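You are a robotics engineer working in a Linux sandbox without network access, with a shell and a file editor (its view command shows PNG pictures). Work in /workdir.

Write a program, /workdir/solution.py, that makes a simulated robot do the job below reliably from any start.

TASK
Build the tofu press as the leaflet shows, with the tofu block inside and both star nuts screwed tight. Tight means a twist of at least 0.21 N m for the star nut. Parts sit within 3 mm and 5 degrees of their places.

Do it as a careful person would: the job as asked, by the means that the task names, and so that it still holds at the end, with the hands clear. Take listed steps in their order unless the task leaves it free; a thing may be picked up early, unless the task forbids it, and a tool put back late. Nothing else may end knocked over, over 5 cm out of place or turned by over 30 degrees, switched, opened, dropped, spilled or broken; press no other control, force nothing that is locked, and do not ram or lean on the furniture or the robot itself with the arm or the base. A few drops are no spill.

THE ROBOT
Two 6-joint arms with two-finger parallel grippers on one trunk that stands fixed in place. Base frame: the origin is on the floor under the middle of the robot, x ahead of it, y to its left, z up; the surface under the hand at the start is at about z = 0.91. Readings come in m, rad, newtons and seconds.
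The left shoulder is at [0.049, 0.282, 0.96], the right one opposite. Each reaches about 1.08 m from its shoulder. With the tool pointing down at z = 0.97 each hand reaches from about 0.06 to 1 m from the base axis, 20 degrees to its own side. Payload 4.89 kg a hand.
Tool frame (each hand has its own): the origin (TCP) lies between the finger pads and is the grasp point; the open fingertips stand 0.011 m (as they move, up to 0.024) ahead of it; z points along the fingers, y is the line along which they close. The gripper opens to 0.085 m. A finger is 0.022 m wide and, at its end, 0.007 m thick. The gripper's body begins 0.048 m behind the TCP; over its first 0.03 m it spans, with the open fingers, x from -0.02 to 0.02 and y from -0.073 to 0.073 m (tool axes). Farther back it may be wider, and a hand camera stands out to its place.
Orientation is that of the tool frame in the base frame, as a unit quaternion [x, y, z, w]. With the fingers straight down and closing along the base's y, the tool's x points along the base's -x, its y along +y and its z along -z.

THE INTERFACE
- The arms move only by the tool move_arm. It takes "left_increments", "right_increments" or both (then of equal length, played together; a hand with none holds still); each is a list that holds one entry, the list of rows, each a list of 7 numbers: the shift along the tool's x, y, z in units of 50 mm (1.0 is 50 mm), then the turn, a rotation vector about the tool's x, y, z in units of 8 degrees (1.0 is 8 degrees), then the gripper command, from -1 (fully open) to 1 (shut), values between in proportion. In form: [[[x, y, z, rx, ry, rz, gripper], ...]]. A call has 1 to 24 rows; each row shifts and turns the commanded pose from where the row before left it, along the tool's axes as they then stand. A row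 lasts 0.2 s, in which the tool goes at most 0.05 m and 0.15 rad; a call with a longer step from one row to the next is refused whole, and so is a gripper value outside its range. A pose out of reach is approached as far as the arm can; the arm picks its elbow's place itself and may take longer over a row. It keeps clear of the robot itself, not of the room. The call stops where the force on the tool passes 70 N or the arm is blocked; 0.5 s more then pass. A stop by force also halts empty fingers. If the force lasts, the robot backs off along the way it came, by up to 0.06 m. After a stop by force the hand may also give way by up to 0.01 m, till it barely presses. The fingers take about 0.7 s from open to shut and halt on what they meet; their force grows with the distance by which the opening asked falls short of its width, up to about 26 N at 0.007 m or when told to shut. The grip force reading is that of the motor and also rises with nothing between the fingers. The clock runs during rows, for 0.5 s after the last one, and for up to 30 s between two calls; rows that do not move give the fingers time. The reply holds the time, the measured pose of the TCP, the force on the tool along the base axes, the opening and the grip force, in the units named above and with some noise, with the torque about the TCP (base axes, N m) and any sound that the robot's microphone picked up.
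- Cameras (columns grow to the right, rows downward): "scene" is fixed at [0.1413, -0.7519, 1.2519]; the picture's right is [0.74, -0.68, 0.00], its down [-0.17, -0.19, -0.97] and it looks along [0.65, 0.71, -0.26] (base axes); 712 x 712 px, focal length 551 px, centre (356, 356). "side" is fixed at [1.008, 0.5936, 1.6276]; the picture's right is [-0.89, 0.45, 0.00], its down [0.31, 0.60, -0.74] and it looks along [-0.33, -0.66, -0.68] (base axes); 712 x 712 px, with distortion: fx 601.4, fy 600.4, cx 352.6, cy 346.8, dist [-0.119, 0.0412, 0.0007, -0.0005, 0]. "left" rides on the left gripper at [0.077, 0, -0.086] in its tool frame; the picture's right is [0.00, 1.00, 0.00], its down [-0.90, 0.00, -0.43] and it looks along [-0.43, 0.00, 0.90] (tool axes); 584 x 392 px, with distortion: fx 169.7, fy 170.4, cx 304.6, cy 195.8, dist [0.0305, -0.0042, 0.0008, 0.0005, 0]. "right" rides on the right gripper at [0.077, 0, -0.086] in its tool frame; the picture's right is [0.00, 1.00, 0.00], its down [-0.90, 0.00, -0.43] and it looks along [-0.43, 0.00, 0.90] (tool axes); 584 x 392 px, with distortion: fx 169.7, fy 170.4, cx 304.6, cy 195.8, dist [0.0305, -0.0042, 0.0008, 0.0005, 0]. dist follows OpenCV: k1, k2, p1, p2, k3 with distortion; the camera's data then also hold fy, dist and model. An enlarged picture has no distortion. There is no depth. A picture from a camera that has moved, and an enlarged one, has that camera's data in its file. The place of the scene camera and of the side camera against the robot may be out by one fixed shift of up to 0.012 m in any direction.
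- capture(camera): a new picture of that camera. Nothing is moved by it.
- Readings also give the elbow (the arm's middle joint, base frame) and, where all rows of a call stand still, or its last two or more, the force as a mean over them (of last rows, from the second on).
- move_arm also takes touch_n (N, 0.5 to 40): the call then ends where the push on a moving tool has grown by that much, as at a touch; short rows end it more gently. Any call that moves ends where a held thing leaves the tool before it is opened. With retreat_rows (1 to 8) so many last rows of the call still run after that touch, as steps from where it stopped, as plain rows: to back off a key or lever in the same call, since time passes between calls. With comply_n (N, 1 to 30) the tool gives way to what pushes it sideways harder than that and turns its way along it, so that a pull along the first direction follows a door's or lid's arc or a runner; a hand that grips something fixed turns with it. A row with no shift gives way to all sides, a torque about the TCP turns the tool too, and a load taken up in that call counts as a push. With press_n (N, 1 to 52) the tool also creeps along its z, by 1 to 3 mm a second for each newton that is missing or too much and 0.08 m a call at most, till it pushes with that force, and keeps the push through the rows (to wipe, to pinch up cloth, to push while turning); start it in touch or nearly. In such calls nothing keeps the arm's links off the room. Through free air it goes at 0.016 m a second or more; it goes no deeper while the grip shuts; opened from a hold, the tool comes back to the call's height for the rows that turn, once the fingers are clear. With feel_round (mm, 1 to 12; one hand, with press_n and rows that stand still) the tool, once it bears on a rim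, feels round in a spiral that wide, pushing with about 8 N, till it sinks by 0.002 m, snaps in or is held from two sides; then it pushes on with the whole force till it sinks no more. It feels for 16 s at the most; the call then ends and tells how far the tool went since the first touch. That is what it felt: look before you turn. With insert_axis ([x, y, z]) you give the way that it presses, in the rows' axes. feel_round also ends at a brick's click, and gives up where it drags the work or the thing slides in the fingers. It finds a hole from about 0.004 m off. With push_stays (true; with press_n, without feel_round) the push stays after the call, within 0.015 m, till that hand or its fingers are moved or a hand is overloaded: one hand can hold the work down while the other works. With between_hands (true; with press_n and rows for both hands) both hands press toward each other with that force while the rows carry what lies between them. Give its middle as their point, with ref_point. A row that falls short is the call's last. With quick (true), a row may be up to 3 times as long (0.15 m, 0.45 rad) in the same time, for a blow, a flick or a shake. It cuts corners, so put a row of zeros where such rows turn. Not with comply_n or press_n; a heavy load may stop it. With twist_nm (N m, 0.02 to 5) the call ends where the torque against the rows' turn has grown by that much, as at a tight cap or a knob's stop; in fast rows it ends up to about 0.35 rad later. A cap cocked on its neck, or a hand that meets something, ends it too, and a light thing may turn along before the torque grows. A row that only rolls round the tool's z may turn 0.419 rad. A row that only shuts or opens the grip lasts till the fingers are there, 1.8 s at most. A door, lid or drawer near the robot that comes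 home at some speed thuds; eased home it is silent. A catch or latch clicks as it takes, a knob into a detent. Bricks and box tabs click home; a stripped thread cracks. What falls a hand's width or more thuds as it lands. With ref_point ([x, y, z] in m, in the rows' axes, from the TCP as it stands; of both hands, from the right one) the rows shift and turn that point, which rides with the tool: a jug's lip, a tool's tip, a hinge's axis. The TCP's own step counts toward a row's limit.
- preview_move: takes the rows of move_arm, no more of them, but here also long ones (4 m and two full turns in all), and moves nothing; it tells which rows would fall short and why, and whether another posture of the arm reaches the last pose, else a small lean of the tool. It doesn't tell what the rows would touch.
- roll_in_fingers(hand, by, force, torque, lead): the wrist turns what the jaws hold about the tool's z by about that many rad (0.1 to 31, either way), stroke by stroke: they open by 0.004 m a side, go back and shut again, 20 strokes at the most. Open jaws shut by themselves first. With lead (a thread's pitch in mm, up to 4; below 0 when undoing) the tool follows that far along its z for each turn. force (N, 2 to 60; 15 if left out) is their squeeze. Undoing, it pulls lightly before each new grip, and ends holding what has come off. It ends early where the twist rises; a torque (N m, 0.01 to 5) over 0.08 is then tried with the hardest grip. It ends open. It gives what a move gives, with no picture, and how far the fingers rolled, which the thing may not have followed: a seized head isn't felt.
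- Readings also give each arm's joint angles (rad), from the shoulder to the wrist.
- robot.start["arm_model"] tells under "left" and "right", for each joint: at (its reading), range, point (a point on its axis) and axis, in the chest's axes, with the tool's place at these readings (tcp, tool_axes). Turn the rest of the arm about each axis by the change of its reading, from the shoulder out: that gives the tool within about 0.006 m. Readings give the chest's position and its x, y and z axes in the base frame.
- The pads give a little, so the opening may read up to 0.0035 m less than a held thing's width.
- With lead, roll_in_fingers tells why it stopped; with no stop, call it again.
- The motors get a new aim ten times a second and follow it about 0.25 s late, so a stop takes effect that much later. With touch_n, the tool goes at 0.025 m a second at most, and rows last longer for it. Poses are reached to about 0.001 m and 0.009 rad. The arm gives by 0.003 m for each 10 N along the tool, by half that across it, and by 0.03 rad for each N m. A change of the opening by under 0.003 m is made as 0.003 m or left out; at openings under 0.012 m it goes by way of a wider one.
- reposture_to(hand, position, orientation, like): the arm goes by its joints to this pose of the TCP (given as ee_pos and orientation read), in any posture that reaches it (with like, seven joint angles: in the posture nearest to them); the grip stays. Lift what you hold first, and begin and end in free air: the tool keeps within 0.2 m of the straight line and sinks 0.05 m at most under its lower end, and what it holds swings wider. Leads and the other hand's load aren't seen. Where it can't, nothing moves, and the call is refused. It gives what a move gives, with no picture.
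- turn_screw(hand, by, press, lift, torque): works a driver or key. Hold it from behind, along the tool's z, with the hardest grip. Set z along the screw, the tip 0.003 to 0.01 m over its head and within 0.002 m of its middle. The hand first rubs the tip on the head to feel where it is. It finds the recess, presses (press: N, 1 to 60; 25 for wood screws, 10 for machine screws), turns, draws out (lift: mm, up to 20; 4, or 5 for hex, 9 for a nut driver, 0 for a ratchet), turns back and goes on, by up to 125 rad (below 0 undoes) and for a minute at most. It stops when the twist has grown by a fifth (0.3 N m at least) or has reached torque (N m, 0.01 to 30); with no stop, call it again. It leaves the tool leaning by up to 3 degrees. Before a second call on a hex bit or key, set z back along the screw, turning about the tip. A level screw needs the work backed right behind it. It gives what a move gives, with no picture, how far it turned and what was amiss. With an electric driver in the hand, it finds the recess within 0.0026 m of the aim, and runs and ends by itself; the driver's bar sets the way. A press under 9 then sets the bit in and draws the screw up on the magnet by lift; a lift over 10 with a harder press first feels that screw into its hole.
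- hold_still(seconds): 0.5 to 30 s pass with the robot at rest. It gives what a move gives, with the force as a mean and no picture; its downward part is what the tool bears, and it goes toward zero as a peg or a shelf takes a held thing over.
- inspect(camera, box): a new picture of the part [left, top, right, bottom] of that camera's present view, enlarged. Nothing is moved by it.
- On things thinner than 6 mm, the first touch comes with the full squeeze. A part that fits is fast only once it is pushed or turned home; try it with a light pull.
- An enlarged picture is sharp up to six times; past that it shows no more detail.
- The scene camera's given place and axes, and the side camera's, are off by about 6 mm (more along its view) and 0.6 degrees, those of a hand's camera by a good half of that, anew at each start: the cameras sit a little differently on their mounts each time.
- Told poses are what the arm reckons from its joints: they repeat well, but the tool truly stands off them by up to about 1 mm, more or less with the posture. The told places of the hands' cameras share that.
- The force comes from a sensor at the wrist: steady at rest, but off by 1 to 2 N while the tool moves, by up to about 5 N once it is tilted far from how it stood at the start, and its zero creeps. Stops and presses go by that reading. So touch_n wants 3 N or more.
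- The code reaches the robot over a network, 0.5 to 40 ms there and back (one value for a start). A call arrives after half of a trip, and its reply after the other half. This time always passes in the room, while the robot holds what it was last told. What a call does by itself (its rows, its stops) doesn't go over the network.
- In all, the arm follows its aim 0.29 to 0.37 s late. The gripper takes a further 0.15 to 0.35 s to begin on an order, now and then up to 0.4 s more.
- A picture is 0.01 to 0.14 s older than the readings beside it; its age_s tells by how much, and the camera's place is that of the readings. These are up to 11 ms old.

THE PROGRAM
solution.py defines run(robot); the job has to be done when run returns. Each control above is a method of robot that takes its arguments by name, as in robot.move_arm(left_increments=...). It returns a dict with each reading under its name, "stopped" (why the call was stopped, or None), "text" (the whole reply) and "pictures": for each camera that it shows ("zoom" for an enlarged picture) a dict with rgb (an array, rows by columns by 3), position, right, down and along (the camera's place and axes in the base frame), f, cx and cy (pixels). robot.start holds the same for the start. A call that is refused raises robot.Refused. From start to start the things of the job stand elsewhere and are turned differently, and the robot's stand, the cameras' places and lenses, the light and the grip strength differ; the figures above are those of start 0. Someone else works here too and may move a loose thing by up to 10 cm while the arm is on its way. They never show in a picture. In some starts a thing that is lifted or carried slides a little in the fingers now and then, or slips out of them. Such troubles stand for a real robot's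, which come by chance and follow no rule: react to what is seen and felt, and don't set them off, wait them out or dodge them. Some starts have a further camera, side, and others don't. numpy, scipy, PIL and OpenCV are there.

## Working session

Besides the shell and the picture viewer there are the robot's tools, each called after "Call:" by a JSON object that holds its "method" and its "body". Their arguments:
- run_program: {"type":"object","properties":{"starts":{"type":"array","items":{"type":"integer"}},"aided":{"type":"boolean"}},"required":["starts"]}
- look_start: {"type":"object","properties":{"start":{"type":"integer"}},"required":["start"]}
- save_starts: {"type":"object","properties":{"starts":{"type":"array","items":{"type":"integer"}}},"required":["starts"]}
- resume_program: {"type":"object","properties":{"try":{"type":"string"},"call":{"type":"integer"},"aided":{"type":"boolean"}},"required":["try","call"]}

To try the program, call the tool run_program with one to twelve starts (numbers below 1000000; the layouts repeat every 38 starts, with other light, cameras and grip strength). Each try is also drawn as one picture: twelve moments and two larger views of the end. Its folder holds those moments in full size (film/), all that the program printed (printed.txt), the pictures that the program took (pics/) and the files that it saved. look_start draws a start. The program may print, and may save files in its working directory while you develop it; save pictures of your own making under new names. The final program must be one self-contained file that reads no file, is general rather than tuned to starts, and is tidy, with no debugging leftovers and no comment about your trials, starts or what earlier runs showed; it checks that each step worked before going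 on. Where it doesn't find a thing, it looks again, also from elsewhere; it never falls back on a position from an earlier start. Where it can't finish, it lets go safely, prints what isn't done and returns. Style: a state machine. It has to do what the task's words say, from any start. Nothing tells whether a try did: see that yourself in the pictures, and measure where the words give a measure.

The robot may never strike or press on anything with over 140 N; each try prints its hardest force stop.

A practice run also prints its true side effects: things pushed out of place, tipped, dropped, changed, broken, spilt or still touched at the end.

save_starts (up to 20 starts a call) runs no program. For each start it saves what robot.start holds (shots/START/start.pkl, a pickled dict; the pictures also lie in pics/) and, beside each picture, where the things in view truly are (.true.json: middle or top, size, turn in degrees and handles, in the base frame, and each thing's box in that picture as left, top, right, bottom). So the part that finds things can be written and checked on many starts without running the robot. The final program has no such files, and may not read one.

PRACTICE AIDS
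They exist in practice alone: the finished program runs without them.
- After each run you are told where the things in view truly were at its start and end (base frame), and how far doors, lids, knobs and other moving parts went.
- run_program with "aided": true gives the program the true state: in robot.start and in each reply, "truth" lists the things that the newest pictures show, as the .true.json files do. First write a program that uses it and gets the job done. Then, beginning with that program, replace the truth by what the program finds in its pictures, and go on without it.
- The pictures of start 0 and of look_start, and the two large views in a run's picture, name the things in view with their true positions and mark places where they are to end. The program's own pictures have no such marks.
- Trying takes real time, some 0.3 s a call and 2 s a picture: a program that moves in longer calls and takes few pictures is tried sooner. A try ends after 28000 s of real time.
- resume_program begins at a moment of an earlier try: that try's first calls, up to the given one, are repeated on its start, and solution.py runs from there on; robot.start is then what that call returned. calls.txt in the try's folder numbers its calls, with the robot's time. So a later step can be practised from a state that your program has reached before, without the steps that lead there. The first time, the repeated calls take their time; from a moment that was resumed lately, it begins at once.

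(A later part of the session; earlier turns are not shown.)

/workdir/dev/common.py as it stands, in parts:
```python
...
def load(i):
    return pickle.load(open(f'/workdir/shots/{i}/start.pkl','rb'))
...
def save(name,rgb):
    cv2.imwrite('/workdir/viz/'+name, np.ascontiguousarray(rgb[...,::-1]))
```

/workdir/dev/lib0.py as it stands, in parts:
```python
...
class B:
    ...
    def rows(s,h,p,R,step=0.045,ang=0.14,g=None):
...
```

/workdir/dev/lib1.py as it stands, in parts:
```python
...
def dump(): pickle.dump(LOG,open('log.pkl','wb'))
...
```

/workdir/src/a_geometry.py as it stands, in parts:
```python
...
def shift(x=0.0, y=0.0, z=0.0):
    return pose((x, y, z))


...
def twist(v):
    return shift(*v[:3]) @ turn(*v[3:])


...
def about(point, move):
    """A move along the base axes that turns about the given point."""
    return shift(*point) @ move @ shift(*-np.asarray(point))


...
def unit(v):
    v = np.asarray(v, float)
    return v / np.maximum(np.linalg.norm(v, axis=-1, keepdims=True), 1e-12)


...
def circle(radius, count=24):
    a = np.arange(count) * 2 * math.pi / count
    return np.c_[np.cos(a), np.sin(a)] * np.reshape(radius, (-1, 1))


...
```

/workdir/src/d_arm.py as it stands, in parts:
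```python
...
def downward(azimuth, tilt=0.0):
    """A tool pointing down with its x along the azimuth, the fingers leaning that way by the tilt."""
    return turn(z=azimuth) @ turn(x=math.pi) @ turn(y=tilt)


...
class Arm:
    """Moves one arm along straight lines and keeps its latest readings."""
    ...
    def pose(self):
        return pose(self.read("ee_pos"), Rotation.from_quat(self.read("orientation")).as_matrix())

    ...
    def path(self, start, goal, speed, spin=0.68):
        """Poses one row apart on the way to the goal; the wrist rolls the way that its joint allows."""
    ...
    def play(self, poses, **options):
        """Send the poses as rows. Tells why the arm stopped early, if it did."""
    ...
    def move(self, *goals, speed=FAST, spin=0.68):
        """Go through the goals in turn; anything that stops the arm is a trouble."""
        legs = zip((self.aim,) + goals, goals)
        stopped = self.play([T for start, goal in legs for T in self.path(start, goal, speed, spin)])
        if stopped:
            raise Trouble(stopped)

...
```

```bash
cd /workdir; sed -n '/CARRY step 0/,$p' runs/022_start33/log.txt | grep -v calibrate | sed 's/move_arm stopped in row \([0-9]*\).*{}/STOP \1/; s/  */ /g' | cut -c1-200
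```

```text
[20] == CARRY step 0 right sim 53.4 real 63 cpu 11
[22] v6 observe long board r1 sup 0.68 seen 0.75 d [ 0.63 0.23 0.17 -0.05 0.01 0.06] 
[22] v6 observe long board r9 sup 0.70 seen 0.80 d [-1.42 0.08 -0.79 -0.17 2.73 -0.02] 
[22] v6 observe base r10 sup 0.71 seen 0.63 d [ 0.62 -1.08 -0.64 -0.04 0.01 0.17] 
[22] part in seat [ 0.77 -0.49 146.14 0.13 -0.02 -0.23] in hand [0.8 0.44 1.41 0.19 0.1 0.15]
[22] truth long mould board off [-1.17 1. -0.47] {'yaw': -134.0, 'tilt': 0} yaw believed -134.2
[22] == INSERT step 0 right sim 57.6 real 69 cpu 12
[24] feel False short [-0.37 0.34 -0.73] F [-0.5 -0.7 0. ] M [ 0.07 -0.05 0.04]
[25] v7 observe long board r1 sup 0.62 seen 0.75 d [ 0.16 -0.02 0.53 -0.05 0.01 -0.01] 
[25] v7 observe long board r9 sup 0.65 seen 0.76 d [-1.4 -0.04 1.4 -0.08 3.11 -0.04] 
[25] v7 observe base r3 sup 0.68 seen 0.55 d [-0.58 0.69 0.35 -0.02 0. -0.04] 
[25] part in seat [-0.35 0.36 7.96 0.11 -0.02 -0.2 ] in hand [0.96 0.42 1.93 0.14 0.11 0.15]
[30] settle 5 calls, miss [[-0.06, 0.29, 0.8], [-0.17, 0.39, 0.51]]
[31] feel False short [-0.87 -0. -0.74] F [-1.2 -1.5 1. ] M [ 0.28 -0.2 0.06]
[32] v8 observe long board r1 sup 0.65 seen 0.75 d [ 0.08 -0.09 0.27 -0.04 0.01 -0.04] 
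[32] v8 observe long board r9 sup 0.67 seen 0.77 d [-1.89 -0.22 0.04 -0.16 3.22 -0.12] 
[32] v8 observe base r1 sup 0.71 seen 0.53 d [ 0.39 0.16 0.22 -0.01 0. -0.03] 
[32] part in seat [ 0.98 -0.14 0.46 0.12 -0.01 0.05] in hand [1.05 0.33 2.21 0.09 0.11 0.11]
[33] grip 16.0 gap 0.016 0.1
[34] truth long mould board off [-1.46 0.47 -0. ] {'yaw': -134.0, 'tilt': 0} yaw believed -134.1
[34] == CHECK step 0 right sim 71.7 real 91 cpu 12
[37] v9 locate base r4 sup 0.71 seen 0.97 d [-0.23 -0.03 0. 0. 0. -0.06] 
[37] v9 on_check long board r1 sup 0.71 seen 1.00 d [-1.15 0.03 0.75 -0.16 1.3 0.01] 
[37] v9 on_check long board r8 sup 0.72 seen 1.00 d [-1.17 0.03 0.75 -0.17 1.34 0.01] 
[37] truth long mould board off [-2.17 -0.17 -0. ] {'yaw': -134.0, 'tilt': 0} yaw believed -134.1
[37] == PLAN step 1 right sim 75.0 real 96 cpu 12
[37] plan long board right cost 3.1 tool [ 8.38 -0. 55.02] tilt 20 seat [ 0. -34. 14.]
[37] == FETCH step 1 right sim 75.0 real 97 cpu 13
[39] v10 locate rack r12 sup 0.67 seen 0.74 d [ 0.06 0.58 0. 0. -0. -0.01] 
[39] v10 locate long board r3 sup 0.69 seen 1.00 d [ 0.21 0.02 0. 0. -0. -0. ] 
[41] feel False short [ 0.35 0.12 -1.42] F [-0.4 -0.6 0. ] M [ 0.07 -0.05 0.06]
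[42] grip 0.0 gap 0.0101 33.8
[44] == CARRY step 1 right sim 88.0 real 113 cpu 13
[46] v11 observe long board r1 sup 0.70 seen 0.76 d [ 0.34 0.08 0.17 -0.09 0.01 0.16] 
[46] v11 observe long board r9 sup 0.71 seen 0.77 d [-0.25 0. 0.14 -0.18 0.89 0.15] 
[46] v11 observe base r10 sup 0.72 seen 0.63 d [-0.31 -0.06 0.65 0.06 -0.03 0.01] 
[46] part in seat [ -0.16 -0.21 144.44 -0.06 -0.17 0.31] in hand [ 0.75 0.29 1.47 0.11 -0.16 0.02]
[46] truth long mould board off [-1.13 0.13 -0.05] {'yaw': -134.0, 'tilt': 0} yaw believed -133.8
[46] == INSERT step 1 right sim 92.1 real 121 cpu 13
[48] feel False short [ 0.04 0.28 -0.73] F [-1.3 -0.5 -0.5] M [ 0.06 -0.18 0.03]
[49] v12 observe long board r1 sup 0.62 seen 0.76 d [ 0.04 -0.08 0.15 -0.06 0.01 -0.07] 
[49] v12 observe long board r9 sup 0.63 seen 0.80 d [-1.68 -0.09 -1.26 -0.08 1.95 -0.07] 
[49] v12 observe base r3 sup 0.65 seen 0.53 d [-0.25 -0.19 0.55 0.01 -0.02 0.09] 
[49] part in seat [-0.21 -0.5 7.34 -0.16 -0.21 -0.38] in hand [ 0.79 0.22 1.62 0.05 -0.15 -0.06]
[52] settle 3 calls, miss [[0.27, -0.27, 1.18], [-0.18, 0.16, 1.81]]
[53] ! STOP 6 rF [-1.1, -1.0, 0.2] gap 0.0101
[53] feel True short [-0.38 0.11 4.53] F [-1.1 -1. 0.2] M [ 0.13 -0.15 0.02]
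[56] feel False short [-0.32 0.05 -0.08] F [-1.3 -0.5 -0.8] M [ 0.06 -0.18 0.01]
[57] v13 observe long board r1 sup 0.62 seen 0.75 d [ 0.02 -0.01 0.21 -0.04 0.01 -0.03] 
[57] v13 observe long board r9 sup 0.63 seen 0.78 d [-0.69 -0.04 -0.05 -0.07 0.99 -0.03] 
[57] v13 observe base r3 sup 0.64 seen 0.54 d [-0.1 0.04 0.37 -0.01 -0.01 -0.01] 
[57] part in seat [ 0.12 -0.15 8.25 0. -0.03 -0.28] in hand [ 0.81 0.21 1.83 0.01 -0.15 -0.08]
[61] settle 4 calls, miss [[-0.04, -0.42, 0.13], [-0.21, -0.26, 0.51]]
[62] feel False short [0.2 0.16 0.58] F [-2.3 1.1 0.3] M [ 0.13 0.08 -0.08]
[63] v14 observe long board r1 sup 0.63 seen 0.76 d [-0.03 -0.06 0. -0.05 0. -0.04] 
[63] v14 observe long board r9 sup 0.64 seen 0.78 d [-0.67 -0.09 -0.56 -0.09 0.73 -0.05] 
[63] v14 observe base r1 sup 0.66 seen 0.52 d [ 0.12 -0.06 0.55 0. -0.02 0.02] 
[63] part in seat [-0.01 -0.53 0.49 -0.38 -0.01 -0.17] in hand [ 0.78 0.15 1.83 -0.05 -0.14 -0.12]
[64] grip 16.0 gap 0.0157 0.1
[65] truth long mould board off [-1.04 1.49 -0. ] {'yaw': -134.0, 'tilt': 0} yaw believed -134.0
[65] == CHECK step 1 right sim 114.2 real 157 cpu 14
[68] v15 locate base r4 sup 0.63 seen 0.98 d [ 0.2 0.33 0. 0. -0. -0.11] 
[68] v15 on_check long board r1 sup 0.60 seen 1.00 d [-0.02 0.02 1.23 -0.4 -0.93 -0.53] 
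[68] v15 on_check long board r8 sup 0.57 seen 1.00 d [ 0.3 0.46 5.87 0.35 0.92 -0.09] 
[68] truth long mould board off [-0.93 1.16 -0. ] {'yaw': -134.0, 'tilt': 0} yaw believed -134.6
[68] == PLAN step 2 right sim 117.4 real 161 cpu 14
[68] plan short board right cost 4.0 tool [14.75 -0. 57.21] tilt 30 seat [50.4 0. 20. ]
[68] == FETCH step 2 right sim 117.4 real 161 cpu 15
[70] v16 locate rack r12 sup 0.59 seen 0.69 d [-0.4 0.11 0. 0. 0. 0.17] 
[70] v16 locate short board r3 sup 0.59 seen 0.97 d [-0.2 0.13 0. 0. 0. -0.17] 
[72] feel False short [ 0.81 -0.3 0.79] F [-1.5 -1. -0.4] M [ 0.11 -0.2 0.03]
[73] grip 0.0 gap 0.0101 34.4
[75] == CARRY step 2 right sim 130.1 real 173 cpu 15
[78] v17 observe short board r1 sup 0.65 seen 0.87 d [ 0.91 0.39 -0.18 0.06 -0. -0.04] 
[78] v17 observe short board r9 sup 0.68 seen 0.86 d [ 1.09 0.66 0.84 0.32 0.63 -0.02] 
[78] v17 observe base r10 sup 0.63 seen 0.65 d [-0.22 -0.21 0.26 -0.07 0.02 0.03] 
[78] v17 crossing long board r1 sup 0.59 seen 0.82 d [-0.42 0.08 -0. 0. -0. 0.4 ] 
[78] v17 crossing long board r1 sup 0.63 seen 0.45 d [ 0.52 0.19 0. 0. 0. -0.08] 
[78] part in seat [ 0.72 0.69 139.91 -0.1 -0.33 -0.14] in hand [ 1.24 0.36 -0.86 0.11 -0. 0.32]
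[78] truth short mould board off [-0.06 0.32 -0.16] {'yaw': 136.0, 'tilt': 1} yaw believed 135.6
[78] == INSERT step 2 right sim 140.4 real 185 cpu 15
[80] feel False short [ 0.53 -0.13 0.93] F [ 1.2 -0.6 -0.2] M [ 0.09 0.18 -0.06]
[81] v18 observe short board r1 sup 0.67 seen 0.88 d [ 0.2 -0.08 0.18 -0.04 0. -0.02] 
[81] v18 observe short board r9 sup 0.69 seen 0.85 d [0.13 0.21 1.71 0.22 1.23 0.03] 
[81] v18 observe base r3 sup 0.60 seen 0.63 d [ 0.28 -0.06 0.28 0.04 0.04 0.12] 
[81] v18 crossing long board r1 sup 0.65 seen 0.86 d [-0.2 0.12 -0. 0. -0. 0.42] 
[81] v18 crossing long board r1 sup 0.61 seen 0.41 d [ 0.14 0.22 -0. 0. 0. -0.01] 
[81] part in seat [ 0.14 0.53 53.32 -0.21 -0.13 0.24] in hand [ 1.45 0.27 -0.68 0.08 -0. 0.3 ]
[83] settle 2 calls, miss [[-0.15, 0.14, -0.17], [0.01, 0.3, -0.61]]
[85] feel False short [-0.4 0.96 0.86] F [-0.1 -1.1 0.5] M [-0.05 0.2 -0.1 ]
[86] v19 observe short board r1 sup 0.68 seen 0.88 d [ 0.11 -0.11 0.34 -0.08 0. -0.05] 
[86] v19 observe short board r9 sup 0.70 seen 0.85 d [0.18 0.08 2.15 0.03 1.1 0. ] 
[86] v19 observe base r1 sup 0.64 seen 0.55 d [ 0.02 0.17 -0.72 -0.11 0.02 -0.11] 
[86] v19 crossing long board r1 sup 0.67 seen 0.83 d [-0.09 0.01 0. 0. -0. 0.31] 
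[86] v19 crossing long board r1 sup 0.62 seen 0.35 d [ 0.03 -0.07 -0. 0. 0. -0.18] 
[86] part in seat [ 1.2 0.15 1.75 -0.06 -0.28 0.26] in hand [ 1.56 0.17 -0.34 -0.01 -0. 0.25]
[87] grip 16.0 gap 0.016 0.0
[88] truth short mould board off [-0.67 1.29 -0. ] {'yaw': 136.0, 'tilt': 0} yaw believed 135.9
[88] == CHECK step 2 right sim 157.9 real 205 cpu 16
[91] v20 locate base r4 sup 0.62 seen 1.00 d [ 0.69 0.32 0. 0. 0. -0. ] 
[91] v20 on_check short board r1 sup 0.72 seen 0.87 d [-0.05 -0.11 1.41 0.04 0.31 0.01] 
[91] v20 on_check short board r8 sup 0.72 seen 0.87 d [-0.05 -0.11 1.4 0.05 0.31 0.01] 
[91] truth short mould board off [-1.03 0.53 -0. ] {'yaw': 136.0, 'tilt': 0} yaw believed 135.9
[91] == PLAN step 3 right sim 161.4 real 209 cpu 16
[91] plan short board right cost 4.0 tool [14.75 -0. 57.21] tilt 30 seat [-50.4 0. 20. ]
[91] == FETCH step 3 right sim 161.4 real 209 cpu 16
[94] v21 locate rack r12 sup 0.63 seen 0.82 d [ 0.16 0.87 0. 0. -0. 0.07] 
[94] v21 locate short board r3 sup 0.57 seen 0.97 d [ 0.01 -0.04 0. 0. 0. -0.02] 
[96] feel False short [-0.29 0.58 1.09] F [-1.4 -1.8 0.3] M [ 0.18 -0.16 0.08]
[97] grip 0.0 gap 0.0101 34.3
[99] == CARRY step 3 right sim 180.0 real 224 cpu 17
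[102] v22 observe short board r1 sup 0.69 seen 0.89 d [ 0.68 0.11 -0. -0.08 -0. -0.19] 
[102] v22 observe short board r9 sup 0.71 seen 0.92 d [ 3.84 0.02 3.81 -0.15 -3.25 -0.37] 
[102] v22 observe base r10 sup 0.64 seen 0.66 d [-0.5 -0.01 0.98 -0.02 0.11 -0.09] 
[102] v22 crossing long board r1 sup 0.60 seen 0.69 d [-0.1 0.19 0. 0. -0. 0.1 ] 
[102] v22 crossing long board r1 sup 0.55 seen 0.28 d [ 0.67 -0.11 -0. -0. 0. 0.03] 
[102] part in seat [ 1.96 0.64 138.7 -0.48 -0.12 0.11] in hand [ 1.13 0.19 -1.14 0.05 -0.22 0.06]
[102] truth short mould board off [-0.8 -0.01 -0.77] {'yaw': 136.0, 'tilt': 0} yaw believed 135.6
[102] == INSERT step 3 right sim 190.2 real 236 cpu 17
[104] feel False short [-1.28 0.97 -0.6 ] F [ 0.6 -0.9 -0.4] M [0.13 0.1 0. ]
[105] v23 observe short board r1 sup 0.71 seen 0.89 d [ 0.14 -0.12 0.26 -0.1 0. 0.02] 
[105] v23 observe short board r9 sup 0.71 seen 0.94 d [ 3.26 -0.22 4.36 -0.18 -3.1 -0.14] 
[105] v23 observe base r3 sup 0.62 seen 0.64 d [-0.22 0.1 0.67 -0.02 0.2 0.04] 
[105] v23 crossing long board r1 sup 0.59 seen 0.73 d [-0.1 0.05 -0. 0. 0. 0.27] 
[105] v23 crossing long board r1 sup 0.48 seen 0.29 d [-0.21 -0.39 -0. -0. -0. -0.24] 
[105] part in seat [ 1.43 0.72 51.27 -0.52 -0.18 0.77] in hand [ 1.26 0.06 -0.88 -0.04 -0.22 0.08]
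[112] settle 6 calls, miss [[0.16, -0.45, 0.49], [-0.08, -0.69, -0.15]]
[113] v24 observe short board r1 sup 0.71 seen 0.89 d [ 0.08 -0.02 0.18 -0.07 0. -0.01] 
[113] v24 observe short board r9 sup 0.69 seen 0.91 d [ 3.27 -0.13 4.17 -0.11 -3.35 -0.19] 
[113] v24 observe base r3 sup 0.64 seen 0.63 d [ 0.3 -0.03 0.69 -0.02 0.2 -0.03] 
[113] v24 crossing long board r1 sup 0.59 seen 0.72 d [-0. -0.01 0. 0. 0. 0.26] 
[113] v24 crossing long board r1 sup 0.47 seen 0.27 d [-0.49 -0.29 -0. -0. -0. -0.04] 
[113] part in seat [ 0.58 0.18 52.49 -0.38 -0.36 0.16] in hand [ 1.34 0.04 -0.71 -0.11 -0.22 0.07]
[115] settle 2 calls, miss [[0.19, -0.08, 0.57], [0.06, -0.2, 0.02]]
[116] ! STOP 23 rF [0.5, -1.8, 0.6] gap 0.0101
[116] feel True short [-2.62 1.27 22.68] F [ 0.5 -1.8 0.6] M [0.16 0.21 0. ]
[119] feel False short [ 0.13 0.8 -0.17] F [ 0. 0.3 -0.8] M [-0.06 0.01 -0.04]
[120] v25 observe short board r1 sup 0.72 seen 0.89 d [ 0.1 -0.05 0.2 -0.06 0. -0.01] 
[120] v25 observe short board r9 sup 0.71 seen 0.89 d [ 2.69 -0.15 3.79 -0.11 -2.41 -0.18] 
[120] v25 observe base r3 sup 0.63 seen 0.63 d [-0.15 -0.04 0.66 0.01 0.21 0.02] 
[120] v25 crossing long board r1 sup 0.62 seen 0.74 d [0.04 0. 0. 0. 0. 0.27] 
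[120] v25 crossing long board r1 sup 0.47 seen 0.29 d [-0.39 -0.34 0. -0. -0. -0.12] 
[120] part in seat [ 0.28 0.02 51.71 -0.37 0.06 1.45] in hand [ 1.43 -0. -0.5 -0.17 -0.22 0.06]
[125] settle 4 calls, miss [[0.05, 0.11, -0.35], [-0.02, 0.03, 0.06]]
[126] v26 observe short board r1 sup 0.74 seen 0.89 d [ 0.04 -0.06 0.1 -0.06 0. 0.01] 
[126] v26 observe short board r9 sup 0.73 seen 0.87 d [ 1.64 -0.13 2.28 -0.1 -1.46 -0.1 ] 
[126] v26 observe base r3 sup 0.62 seen 0.62 d [-0.06 0.03 0.61 -0.03 0.22 -0.02] 
[126] v26 crossing long board r1 sup 0.60 seen 0.72 d [0.02 0.03 0. 0. 0. 0.28] 
[126] v26 crossing long board r1 sup 0.47 seen 0.27 d [-0.43 -0.41 0. -0. -0. -0.11] 
[126] part in seat [-0.11 0.19 52.79 -0.15 0.18 -0.01] in hand [ 1.48 -0.06 -0.4 -0.23 -0.22 0.08]
[126] settle 0 calls, miss [[-0.06, 0.05, -0.45], [-0.07, 0.04, -0.13]]
[127] ! STOP 24 rF [0.4, -1.0, 0.8] gap 0.0101
[127] feel True short [-0.48 0.22 23.48] F [ 0.4 -1. 0.8] M [ 0.05 0.21 -0.03]
[130] feel False short [0.56 0.74 0.54] F [ 0.3 0. -1. ] M [-0.03 0.02 -0.04]
[131] v27 observe short board r1 sup 0.72 seen 0.89 d [ 0.07 -0.07 0.19 -0.05 0. -0. ] 
[131] v27 observe short board r9 sup 0.71 seen 0.87 d [ 1.95 -0.15 2.71 -0.1 -1.78 -0.13] 
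[131] v27 observe base r3 sup 0.62 seen 0.63 d [-0.13 0.1 0.63 -0.03 0.21 0.04] 
[131] v27 crossing long board r1 sup 0.58 seen 0.75 d [-0.05 -0. -0. 0. 0. 0.26] 
[131] v27 crossing long board r1 sup 0.47 seen 0.29 d [-0.22 -0.45 0. -0. -0. -0.15] 
[131] part in seat [-0.39 -0.02 52.43 -0.11 0.06 1.24] in hand [ 1.54 -0.12 -0.21 -0.29 -0.22 0.07]
[134] settle 2 calls, miss [[0.04, 0.38, -0.81], [-0.02, 0.32, -0.67]]
[135] v28 observe short board r1 sup 0.72 seen 0.89 d [ 0.06 -0.04 0.13 -0.05 0. -0. ] 
[135] v28 observe short board r9 sup 0.72 seen 0.87 d [ 1.97 -0.14 2.42 -0.1 -2.02 -0.12] 
[135] v28 observe base r3 sup 0.64 seen 0.62 d [ 0.16 0.27 0.61 -0.04 0.22 0.01] 
[135] v28 crossing long board r1 sup 0.62 seen 0.72 d [-0.07 0.01 -0. 0. 0. 0.25] 
[135] v28 crossing long board r1 sup 0.44 seen 0.27 d [-0.33 -0.41 0. -0. -0. -0.03] 
[135] part in seat [-0.42 0.65 53.37 -0.14 0.07 0.01] in hand [ 1.6 -0.16 -0.08 -0.33 -0.21 0.07]
[136] settle 1 calls, miss [[0.32, -0.04, -1.27], [0.28, -0.07, -1.26]]
[137] ! STOP 23 rF [0.6, -1.1, 0.3] gap 0.0101
[137] feel True short [-0.68 0.89 24.79] F [ 0.6 -1.1 0.3] M [ 0.08 0.2 -0.04]
[138] PRINT insert: the short board does not go in
[138] == RECOVER step 3 right sim 241.3 real 301 cpu 19
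[138] == GIVE_UP step 3 right sim 241.3 real 301 cpu 19
[138] PRINT Not done: short board, drain grid, tofu, lid, bar, star nut, star nut
[138] end real 301 cpu 19
```

```bash
cd /workdir; ls runs/019*/ runs/020*/; cat runs/020*/solution.py | head -60; head -40 runs/020*/printed.txt | cut -c1-160
```

```text
runs/019_start14/:
calls.txt
data.pkl
film
film.png
pics
printed.txt
solution.py

runs/020_start33/:
calls.txt
film
film.png
pics
printed.txt
solution.py
views.pkl
import sys; sys.path.insert(0,'/workdir/dev')
from hooks import run
[0] == SURVEY step 0 right sim 0.0 real 0 cpu 1
[1]    ! move_arm None {"left joints allow a turn about the tool's z of": [1.92, -4.189]} lF [0.0, 0.0, -0.2] gap 0.0851
[2]    ! move_arm None {"right joints allow a turn about the tool's z of": [2.793, -3.142]} rF [0.5, -0.3, 0.4] gap 0.0851
[3]    ! inspect None {'1.73 times; it has an f, cx and cy of its own': ''}
[3]      v0 scan base r6 sup 0.68 seen 1.00 d [ 2.58 -0.89 -0.   -0.    0.    0.47] [0.605, -0.016, 0.91]
[3]      v0 scan rack r6 sup 0.51 seen 0.76 d [ 0.56 -2.74 -0.    0.    0.    1.45] [0.735, 0.146, 0.91]
[3]      v0 scan drain grid r6 sup 0.72 seen 1.00 d [ 0.39  0.17 -0.    0.   -0.   -1.74] [0.39, -0.25, 0.91]
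[3]      v0 scan drain grid r6 sup 0.53 seen 1.00 d [-0.66 -0.13 -0.    0.   -0.   -1.75] [0.403, -0.242, 0.91]
[3]      v0 scan drain grid r6 sup 0.48 seen 1.00 d [-0.18 -0.15  0.    0.    0.   -1.66] [0.364, -0.264, 0.91]
[3]      v0 scan drain grid r6 sup 0.50 seen 1.00 d [-5.09  0.42 -0.    0.   -0.    0.81] [0.703, -0.472, 0.91]
[3]      v0 scan tofu r6 sup 0.79 seen 1.00 d [ 0.46  0.53 -0.    0.   -0.   -1.19] [0.394, -0.043, 0.915]
[3]      v0 scan lid r6 sup 0.52 seen 1.00 d [ 0.14 -1.47 -0.    0.    0.   -1.66] [0.391, -0.249, 0.91]
[3]      v0 scan lid r6 sup 0.79 seen 1.00 d [-1.31  0.38 -0.   -0.   -0.    0.25] [0.461, -0.143, 0.91]
[3]      v0 scan bar r6 sup 0.72 seen 1.00 d [ 0.76  1.02 -0.    0.    0.   -0.09] [0.513, 0.105, 0.91]
[3]      v0 scan bar r6 sup 0.47 seen 0.92 d [-6.36  1.27 -0.    0.    0.    2.02] [0.713, -0.532, 0.91]
[3]      v0 scan star nut r6 sup 0.63 seen 1.00 d [-0.18 -0.15 -0.    0.   -0.    2.04] [0.356, -0.148, 0.91]
[3]      v0 scan star nut r6 sup 0.48 seen 1.00 d [-2.93 -0.57  0.    0.    0.   -2.41] [0.723, -0.422, 0.91]
[4]    ! move_arm None {"right joints allow a turn about the tool's z of": [2.618, -3.316]} rF [-1.1, -1.5, 0.3] gap 0.0851
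[5]    ! inspect None {'1.86 times; it has an f, cx and cy of its own': ''}
[6]    ! move_arm None {"right joints allow a turn about the tool's z of": [2.618, -3.316]} rF [0.5, -0.1, 0.2] gap 0.0851
[7]    ! inspect None {'1.77 times; it has an f, cx and cy of its own': ''}
[8]    ! move_arm None {"right joints allow a turn about the tool's z of": [4.189, -1.92]} rF [1.0, -0.2, 0.2] gap 0.0851
[9]    ! move_arm None {"left joints allow a turn about the tool's z of": [2.967, -2.967]} lF [1.3, 0.5, -0.2] gap 0.0851
[10]    ! inspect None {'1.90 times; it has an f, cx and cy of its own': ''}
[11]    ! move_arm None {"left joints allow a turn about the tool's z of": [3.316, -2.618]} lF [0.2, 0.4, -0.5] gap 0.0851
[12]    ! inspect None {'1.73 times; it has an f, cx and cy of its own': ''}
[12]      v4 scan star nut r6 sup 0.75 seen 1.00 d [-0.13  0.1   0.   -0.    0.    1.5 ] [0.354, -0.146, 0.91]
[12]      v4 scan star nut r6 sup 0.76 seen 1.00 d [-0.05 -0.71  0.   -0.    0.    0.42] [0.288, -0.167, 0.91]
Traceback (most recent call last):
  File "/workdir/dev/hooks.py", line 66, in run
    try: JOB[0]=job(Proxy(robot)); JOB[0].run()
                                   ~~~~~~~~~~^^
  File "/workdir/src/g_job.py", line 44, in run
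    state = getattr(self, "on_" + state.name.lower())()
  File "/workdir/dev/hooks.py", line 46, in g
    r=f(s,*a,**k)
  File "/workdir/dev/hooks.py", line 45, in g
    if before: before(s,*a,**k)
               ~~~~~~^^^^^^^^^^
  File "/workdir/dev/hooks.py", line 55, in <lambda>
```

```bash
cd /workdir; cat > dev/x1.py <<'E'
"""Landing experiment: step aside, come back, record the error."""
import sys,pickle,os; sys.path[:0]=['/workdir/src']
from d_arm import *
def run(robot):
    k=int(os.getcwd().split('start')[-1]); rng=np.random.default_rng(k)
    arm=Arm(robot,'left' if k%2 else 'right')
    home=shift(.62,.1 if k%2 else -.05,1.2)@downward((45+180*(k%3==0))*DEG,20*DEG)
    arm.move(home); log=[]
    for n in range(150):
        mode=n%5
        aim=about(home[:3,3],twist(np.r_[rng.uniform(-1,1,3)*MM,rng.uniform(-.5,.5,3)*DEG]))@home
        az=rng.uniform(0,2*math.pi); r=[10,10,10,20,5][mode]
        v=np.r_[r*math.cos(az)*MM,r*math.sin(az)*MM,r*.7*MM,unit(rng.normal(size=3))*(0 if mode==0 else 4 if mode!=4 else 2.5)*DEG]
        if mode==0: aim=pose(aim[:3,3],arm.aim[:3,:3])
        aside=about(aim[:3,3],twist(v))@aim
        before=arm.aim,arm.pose
        arm.play([aside,aside,aim] if mode==2 else [aside,aim])
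        log.append((mode,v,before,aim,arm.pose,arm.reading['time_s']))
    pickle.dump(log,open('data.pkl','wb'))
E
cp solution.py dev/stub.py; echo "import sys; sys.path.insert(0,'/workdir/dev')
from x1 import run" > solution.py
```

```text
(no output)
```

Call:
{"method": "run_program", "body": {"starts": [14,33], "aided": true}}

```text
start 14: the program ran to its end; ended at 169 s after 151 calls; force stops 0; side effects: none; picture: runs/023_start14/film.png
truly, at the start (base frame, m): press base middle [0.772, -0.039, 0.967], turned -127.0 degrees; long mould board middle [0.952, 0.182, 0.943], turned -116.0 degrees; short mould board middle [0.872, 0.221, 0.94], turned -116.0 degrees; long mould board middle [0.991, 0.163, 0.943], turned -116.0 degrees; short mould board middle [0.912, 0.201, 0.94], turned -116.0 degrees; drain grid middle [0.579, -0.266, 0.914], turned 1.0 degrees; tofu block middle [0.569, -0.095, 0.931], turned -135.0 degrees; pressing lid middle [0.662, -0.171, 0.926], turned -30.0 degrees; press bar middle [0.701, 0.083, 0.917], turned 47.0 degrees; star nut middle [0.466, -0.167, 0.921], turned -106.0 degrees; star nut middle [0.459, -0.245, 0.921], turned -23.0 degrees; tofu dish middle [0.569, -0.095, 0.915], turned -135.0 degrees
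truly, at the end (base frame, m): press base middle [0.772, -0.039, 0.967], turned -127.0 degrees; long mould board middle [0.952, 0.182, 0.943], turned -116.0 degrees; short mould board middle [0.872, 0.221, 0.94], turned -116.0 degrees; long mould board middle [0.991, 0.163, 0.943], turned -116.0 degrees; short mould board middle [0.912, 0.201, 0.94], turned -116.0 degrees; drain grid middle [0.579, -0.266, 0.914], turned 1.0 degrees; tofu block middle [0.569, -0.095, 0.931], turned -135.0 degrees; pressing lid middle [0.662, -0.171, 0.926], turned -30.0 degrees; press bar middle [0.701, 0.083, 0.917], turned 47.0 degrees; star nut middle [0.466, -0.167, 0.921], turned -106.0 degrees; star nut middle [0.459, -0.245, 0.921], turned -23.0 degrees; tofu dish middle [0.569, -0.095, 0.915], turned -135.0 degrees; measuring jug middle [0.905, -0.198, 0.982], turned -105.0 degrees; kitchen scale tare button middle [0.954, -0.028, 0.929], slid to -0.0 (shut 0.0, open 0.002); trivet middle [0.742, -0.361, 0.919], turned -135.0 degrees
truly, parts that move: kitchen scale tare button slides from 0 (shut) to 2 (open) mm: -0 at the start, -0 to -0 on the way, -0 at the end

start 33: the program ran to its end; ended at 166 s after 151 calls; force stops 0; side effects: none; picture: runs/023_start33/film.png
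truly, at the start (base frame, m): press base middle [0.608, -0.014, 0.967], turned 46.0 degrees; long mould board middle [0.755, 0.133, 0.943], turned -133.0 degrees; short mould board middle [0.691, 0.194, 0.94], turned -133.0 degrees; long mould board middle [0.787, 0.103, 0.943], turned -133.0 degrees; short mould board middle [0.723, 0.164, 0.94], turned -133.0 degrees; drain grid middle [0.391, -0.247, 0.914], turned -151.0 degrees; tofu block middle [0.395, -0.04, 0.931], turned -131.0 degrees; pressing lid middle [0.462, -0.141, 0.926], turned -37.0 degrees; press bar middle [0.515, 0.108, 0.917], turned -135.0 degrees; star nut middle [0.357, -0.146, 0.921], turned 142.0 degrees; star nut middle [0.291, -0.166, 0.921], turned 150.0 degrees; trivet middle [0.566, -0.325, 0.919], turned -135.0 degrees; measuring jug middle [0.728, -0.162, 0.982], turned -105.0 degrees; tofu dish middle [0.395, -0.04, 0.915], turned -131.0 degrees; press leaflet middle [0.803, -0.423, 1.043], turned -135.0 degrees
truly, at the end (base frame, m): press base middle [0.608, -0.014, 0.967], turned 46.0 degrees; long mould board middle [0.755, 0.133, 0.943], turned -133.0 degrees; short mould board middle [0.691, 0.194, 0.94], turned -133.0 degrees; long mould board middle [0.787, 0.103, 0.943], turned -133.0 degrees; short mould board middle [0.723, 0.164, 0.94], turned -133.0 degrees; drain grid middle [0.391, -0.247, 0.914], turned -151.0 degrees; tofu block middle [0.395, -0.04, 0.931], turned -131.0 degrees; pressing lid middle [0.462, -0.141, 0.926], turned -37.0 degrees; press bar middle [0.515, 0.108, 0.917], turned -135.0 degrees; star nut middle [0.357, -0.146, 0.921], turned 142.0 degrees; star nut middle [0.291, -0.166, 0.921], turned 150.0 degrees; trivet middle [0.566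, -0.325, 0.919], turned -135.0 degrees; board rack middle [0.739, 0.149, 0.916], turned -133.0 degrees; measuring jug middle [0.728, -0.162, 0.982], turned -105.0 degrees; kitchen scale tare button middle [0.777, 0.008, 0.929], slid to -0.0 (shut 0.0, open 0.002); tofu dish middle [0.395, -0.04, 0.915], turned -131.0 degrees
truly, parts that move: kitchen scale tare button slides from 0 (shut) to 2 (open) mm: -0 at the start, -0 to -0 on the way, -0 at the end
```

```bash
cd /workdir; cat > dev/x1a.py <<'E'
import sys,pickle,glob; sys.path[:0]=['/workdir/src']
from d_arm import *
import matplotlib; matplotlib.use('Agg'); import matplotlib.pyplot as plt
np.set_printoptions(suppress=True,linewidth=220,precision=2)
fs=sorted(glob.glob(f'/workdir/runs/{sys.argv[1]}*/data.pkl')); fig,ax=plt.subplots(len(fs)*2,5,figsize=(17,6.4*len(fs)))
for i,f in enumerate(fs):
    L=pickle.load(open(f,'rb'))
    m=np.array([l[0] for l in L]); v=np.array([l[1] for l in L])
    e=np.array([np.r_[(l[4]-l[3])[:3,3]/MM,Rotation.from_matrix(l[4][:3,:3]@l[3][:3,:3].T).as_rotvec()/DEG] for l in L])
    dt=np.diff([l[5] for l in L],prepend=0)
    for k in range(5):
        print(f[-16:-9],k,'mean',e[m==k].mean(0),'sd',e[m==k].std(0),'dt',np.median(dt[m==k]))
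        az=np.degrees(np.arctan2(v[m==k,1],v[m==k,0]))
        ax[2*i,k].scatter(*e[m==k,:2].T,c=az,cmap='hsv'); ax[2*i,k].set_xlim(-1.2,1.2); ax[2*i,k].set_ylim(-1.2,1.2); ax[2*i,k].grid()
        ax[2*i+1,k].scatter(*e[m==k,3:5].T,c=e[m==k,5],cmap='coolwarm'); ax[2*i+1,k].set_xlim(-.6,.6); ax[2*i+1,k].set_ylim(-.6,.6); ax[2*i+1,k].grid()
plt.tight_layout(); plt.savefig('/workdir/viz/m.png',dpi=80)
E
python3 dev/x1a.py 023
```

```text
Traceback (most recent call last):
  File "/workdir/dev/x1a.py", line 3, in <module>
    import matplotlib; matplotlib.use('Agg'); import matplotlib.pyplot as plt
    ^^^^^^^^^^^^^^^^^
ModuleNotFoundError: No module named 'matplotlib'
```

```bash
cd /workdir; cat > dev/plot.py <<'E'
import numpy as np, cv2
def scatter(x,y,c=None,lim=(-1,1,-1,1),size=320,title='',grid=.5):
    im=np.full((size,size,3),255,np.uint8); X=lambda v:int((v-lim[0])/(lim[1]-lim[0])*size); Y=lambda v:int(size-(v-lim[2])/(lim[3]-lim[2])*size)
    gx,gy=grid if isinstance(grid,tuple) else (grid,grid)
    for g in np.arange(np.ceil(lim[0]/gx)*gx,lim[1],gx): cv2.line(im,(X(g),0),(X(g),size),(120,)*3 if abs(g)<1e-9 else (220,)*3,1)
    for g in np.arange(np.ceil(lim[2]/gy)*gy,lim[3],gy): cv2.line(im,(0,Y(g)),(size,Y(g)),(120,)*3 if abs(g)<1e-9 else (220,)*3,1)
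    for i,(a,b) in enumerate(zip(x,y)):
        col=(0,0,0) if c is None else tuple(int(v) for v in cv2.cvtColor(np.uint8([[[int(c[i]%1*179),255,220]]]),cv2.COLOR_HSV2RGB)[0,0])
        cv2.circle(im,(X(a),Y(b)),3,col,-1,cv2.LINE_AA)
    cv2.putText(im,title,(4,14),0,.45,(0,0,0),1); cv2.rectangle(im,(0,0),(size-1,size-1),(0,0,0),1); return im
E
cat > dev/x1a.py <<'E'
import sys,pickle,glob; sys.path[:0]=['/workdir/src','/workdir/dev']
from d_arm import *
from plot import scatter; from common import save
np.set_printoptions(suppress=True,linewidth=220,precision=2)
fs=sorted(glob.glob(f'/workdir/runs/{sys.argv[1]}*/data.pkl')); rows=[]
for i,f in enumerate(fs):
    L=pickle.load(open(f,'rb'))
    m=np.array([l[0] for l in L]); v=np.array([l[1] for l in L])
    e=np.array([np.r_[(l[4]-l[3])[:3,3]/MM,Rotation.from_matrix(l[4][:3,:3]@l[3][:3,:3].T).as_rotvec()/DEG] for l in L])
    dt=np.diff([l[5] for l in L],prepend=0); a=[];b=[]
    for k in range(m.max()+1):
        print(f[-16:-9],k,'mean',e[m==k].mean(0),'sd',e[m==k].std(0),'dt %.2f'%np.median(dt[m==k]))
        az=np.arctan2(v[m==k,1],v[m==k,0])/2/np.pi
        a.append(scatter(*e[m==k,:2].T,az,(-1.2,1.2,-1.2,1.2),title=f'mode {k} xy')); b.append(scatter(*e[m==k,3:5].T,az,(-.6,.6,-.6,.6),title='rx ry',grid=.25))
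    rows+=[np.hstack(a),np.hstack(b)]
save('m.png',np.vstack(rows))
E
python3 dev/x1a.py 023
```

```text
start14 0 mean [ 0.6   0.53 -0.44 -0.03  0.09  0.02] sd [0.4  0.39 0.3  0.13 0.13 0.15] dt 1.05
start14 1 mean [ 0.57  0.55 -0.31 -0.01  0.08  0.03] sd [0.47 0.35 0.37 0.15 0.17 0.14] dt 1.10
start14 2 mean [ 0.62  0.35 -0.24  0.    0.09  0.04] sd [0.4  0.33 0.41 0.15 0.14 0.13] dt 1.25
start14 3 mean [ 0.53  0.36 -0.18 -0.03  0.05  0.03] sd [0.41 0.36 0.45 0.12 0.14 0.12] dt 1.10
start14 4 mean [ 0.66  0.41 -0.27 -0.02  0.08  0.01] sd [0.35 0.39 0.3  0.14 0.14 0.14] dt 1.00
start33 0 mean [ 0.27  0.56 -0.47 -0.04  0.04  0.03] sd [0.34 0.48 0.3  0.11 0.13 0.11] dt 1.00
start33 1 mean [ 0.26  0.55 -0.33 -0.03  0.02 -0.01] sd [0.39 0.47 0.41 0.16 0.11 0.13] dt 1.10
start33 2 mean [ 0.33  0.44 -0.33 -0.04  0.07  0.01] sd [0.41 0.44 0.42 0.14 0.17 0.12] dt 1.20
start33 3 mean [ 0.26  0.54 -0.35 -0.05  0.06  0.03] sd [0.4  0.48 0.42 0.11 0.14 0.12] dt 1.00
start33 4 mean [ 0.29  0.62 -0.19 -0.03  0.03  0.04] sd [0.37 0.52 0.36 0.13 0.12 0.1 ] dt 1.00
```

View /workdir/viz/m.png

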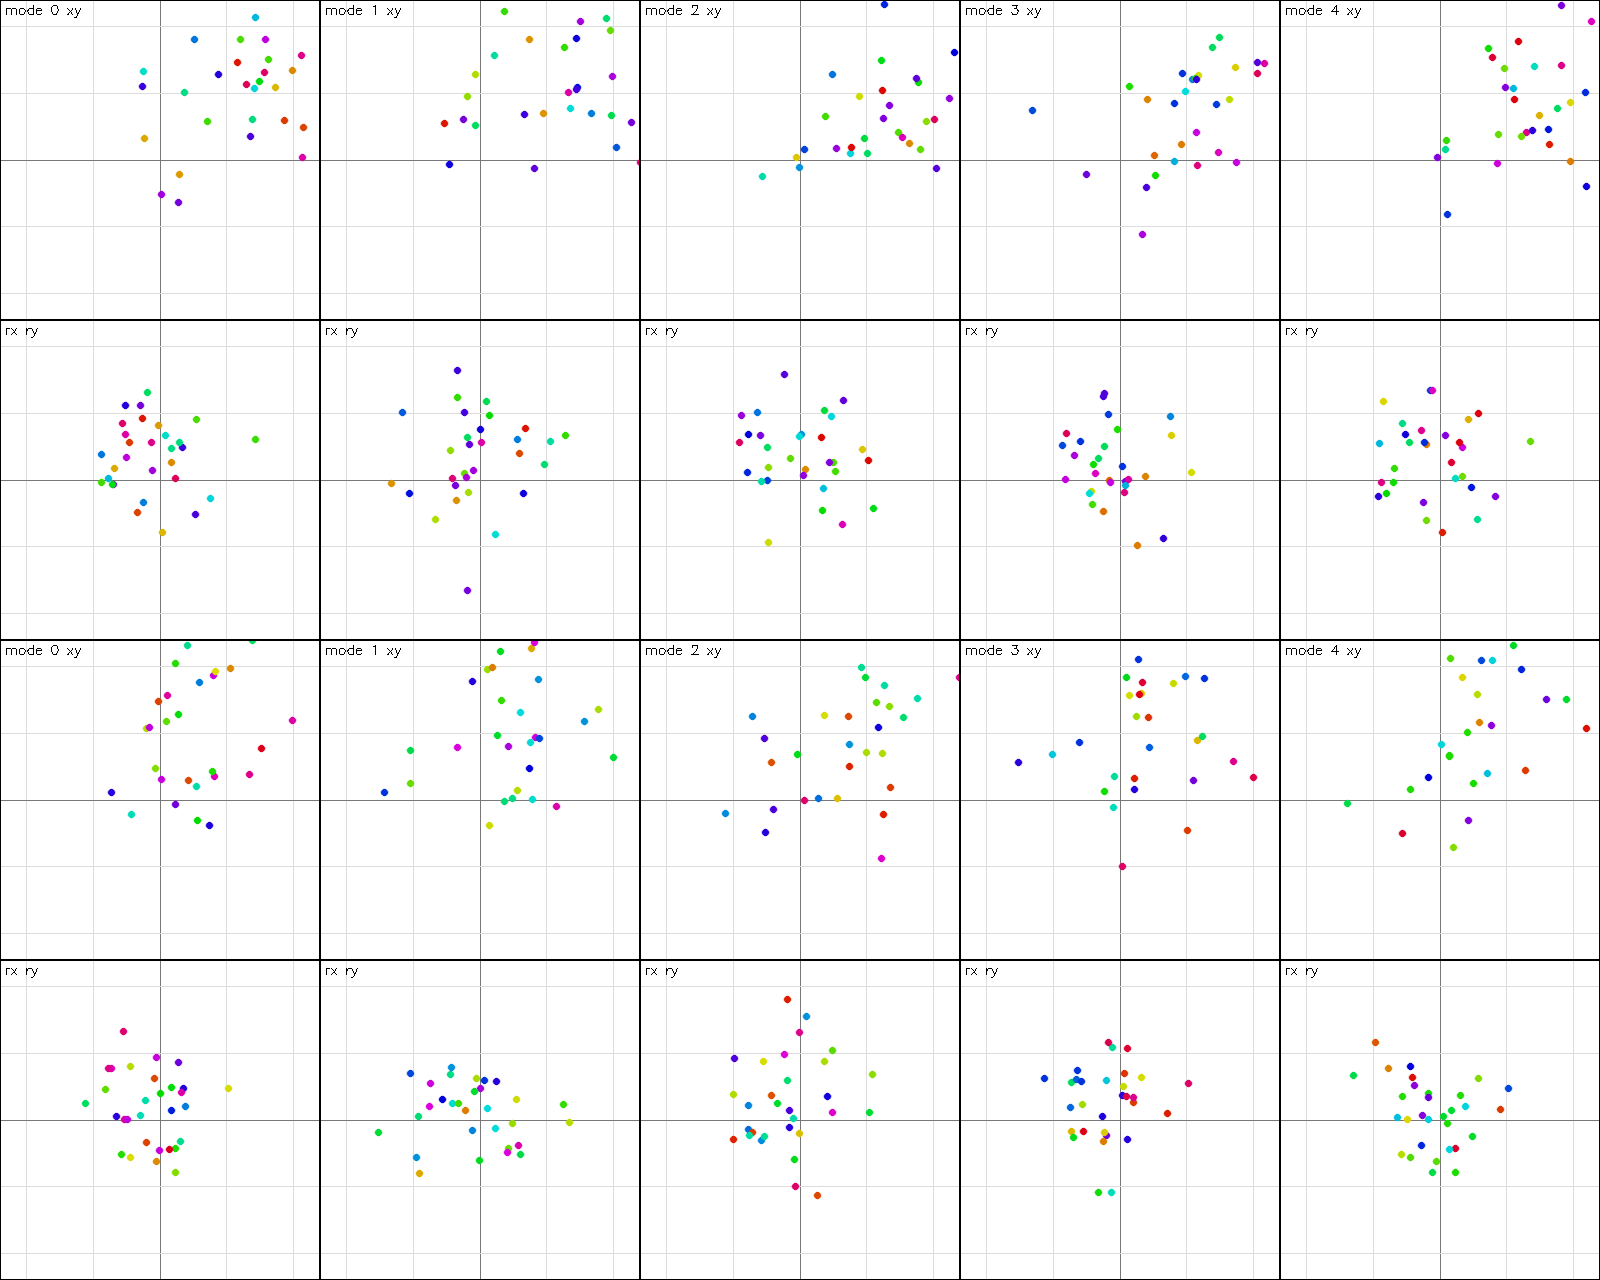

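```bash
cd /workdir; cat > dev/x1b.py <<'E'
import sys,pickle,glob; sys.path[:0]=['/workdir/src','/workdir/dev']
from d_arm import *
from plot import scatter; from common import save
np.set_printoptions(suppress=True,linewidth=220,precision=2)
fs=sorted(glob.glob(f'/workdir/runs/{sys.argv[1]}*/data.pkl')); rows=[]
for i,f in enumerate(fs):
    L=pickle.load(open(f,'rb'))
    A=np.array([l[3][:3,3] for l in L])/MM; Pp=np.array([l[4][:3,3] for l in L])/MM; c=A.mean(0); A-=c; Pp-=c
    R0=L[0][3][:3,:3]; rv=lambda T:Rotation.from_matrix(T[:3,:3]@R0.T).as_rotvec()/DEG
    RA=np.array([rv(l[3]) for l in L]); RP=np.array([rv(l[4]) for l in L])
    Pp-=(Pp-A).mean(0)
    rows.append(np.hstack([scatter(*Pp[:,:2].T,None,(-2,2,-2,2),title='reached xy'),scatter(A[:,2],Pp[:,2],None,(-2,2,-2,2),title='z aim/reached'),scatter(A[:,0],Pp[:,0],None,(-2,2,-2,2),title='x aim/reached'),
       scatter(*RP[:,:2].T,None,(-1,1,-1,1),title='reached rx ry'),scatter(RA[:,2],RP[:,2],None,(-1,1,-1,1),title='rz aim/reached')]))
    v=np.array([l[1] for l in L]); e=Pp-A; m=np.array([l[0] for l in L]); eb=np.r_[e[:1],e[:-1]]; er=RP-RA
    rows.append(np.hstack([scatter(eb[:,2],e[:,2],m/5,(-1,1,-1,1),title='ez before/after'),scatter(A[:,2]-np.r_[Pp[:1,2],Pp[:-1,2]],e[:,2],m/5,(-2.5,2.5,-1,1),title='net dz / ez'),scatter(v[:,5]/DEG,er[:,2],m/5,(-4,4,-.5,.5),title='aside rz / erz',grid=(1,.25)),
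       scatter(v[:,0]/MM,e[:,0],m/5,(-20,20,-1,1),title='aside x / ex',grid=(5,.5)),scatter(np.arange(len(e)),e[:,2],m/5,(0,150,-1,1),title='ez over time',grid=(50,.5))]))
save('m.png',np.vstack(rows))
E
python3 dev/x1b.py 023; cat runs/019*/solution.py
```

```text
import sys; sys.path.insert(0,'/workdir/dev')
from lib1 import *
def run(robot):
    L,R=Arm(robot,'left'),Arm(robot,'right')
    go(R,shift(.36,-.62,1.25)@downward(math.pi))
    rng=np.random.default_rng(1); data=[]
    def do(tag,v):
        A=L.aim.copy(); A=shift(*A[:3,3])@twist(np.array(v))@shift(*-A[:3,3])@A; L.play([A])
        data.append((tag,np.array(v),L.aim.copy(),L.tool.copy(),L.read('joint angles')))
    for T in (shift(.72,.0,1.10)@downward(45*DEG,25*DEG),shift(.62,.30,1.10)@downward(120*DEG,0)):
        go(L,T); do('zero',np.zeros(6))
        for k in range(50): do('tiny',np.r_[unit(rng.normal(size=3))*.0004,0,0,0])
        for k in range(30): do('mid',np.r_[unit(rng.normal(size=3))*[.0015,.003,.008][k%3],0,0,0])
        for k in range(30): do('rtiny',np.r_[0,0,0,unit(rng.normal(size=3))*.2*DEG])
        for k in range(24): do('rmid',np.r_[0,0,0,unit(rng.normal(size=3))*[.8,1.6,4][k%3]*DEG])
    pickle.dump(data,open('data.pkl','wb'))
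```

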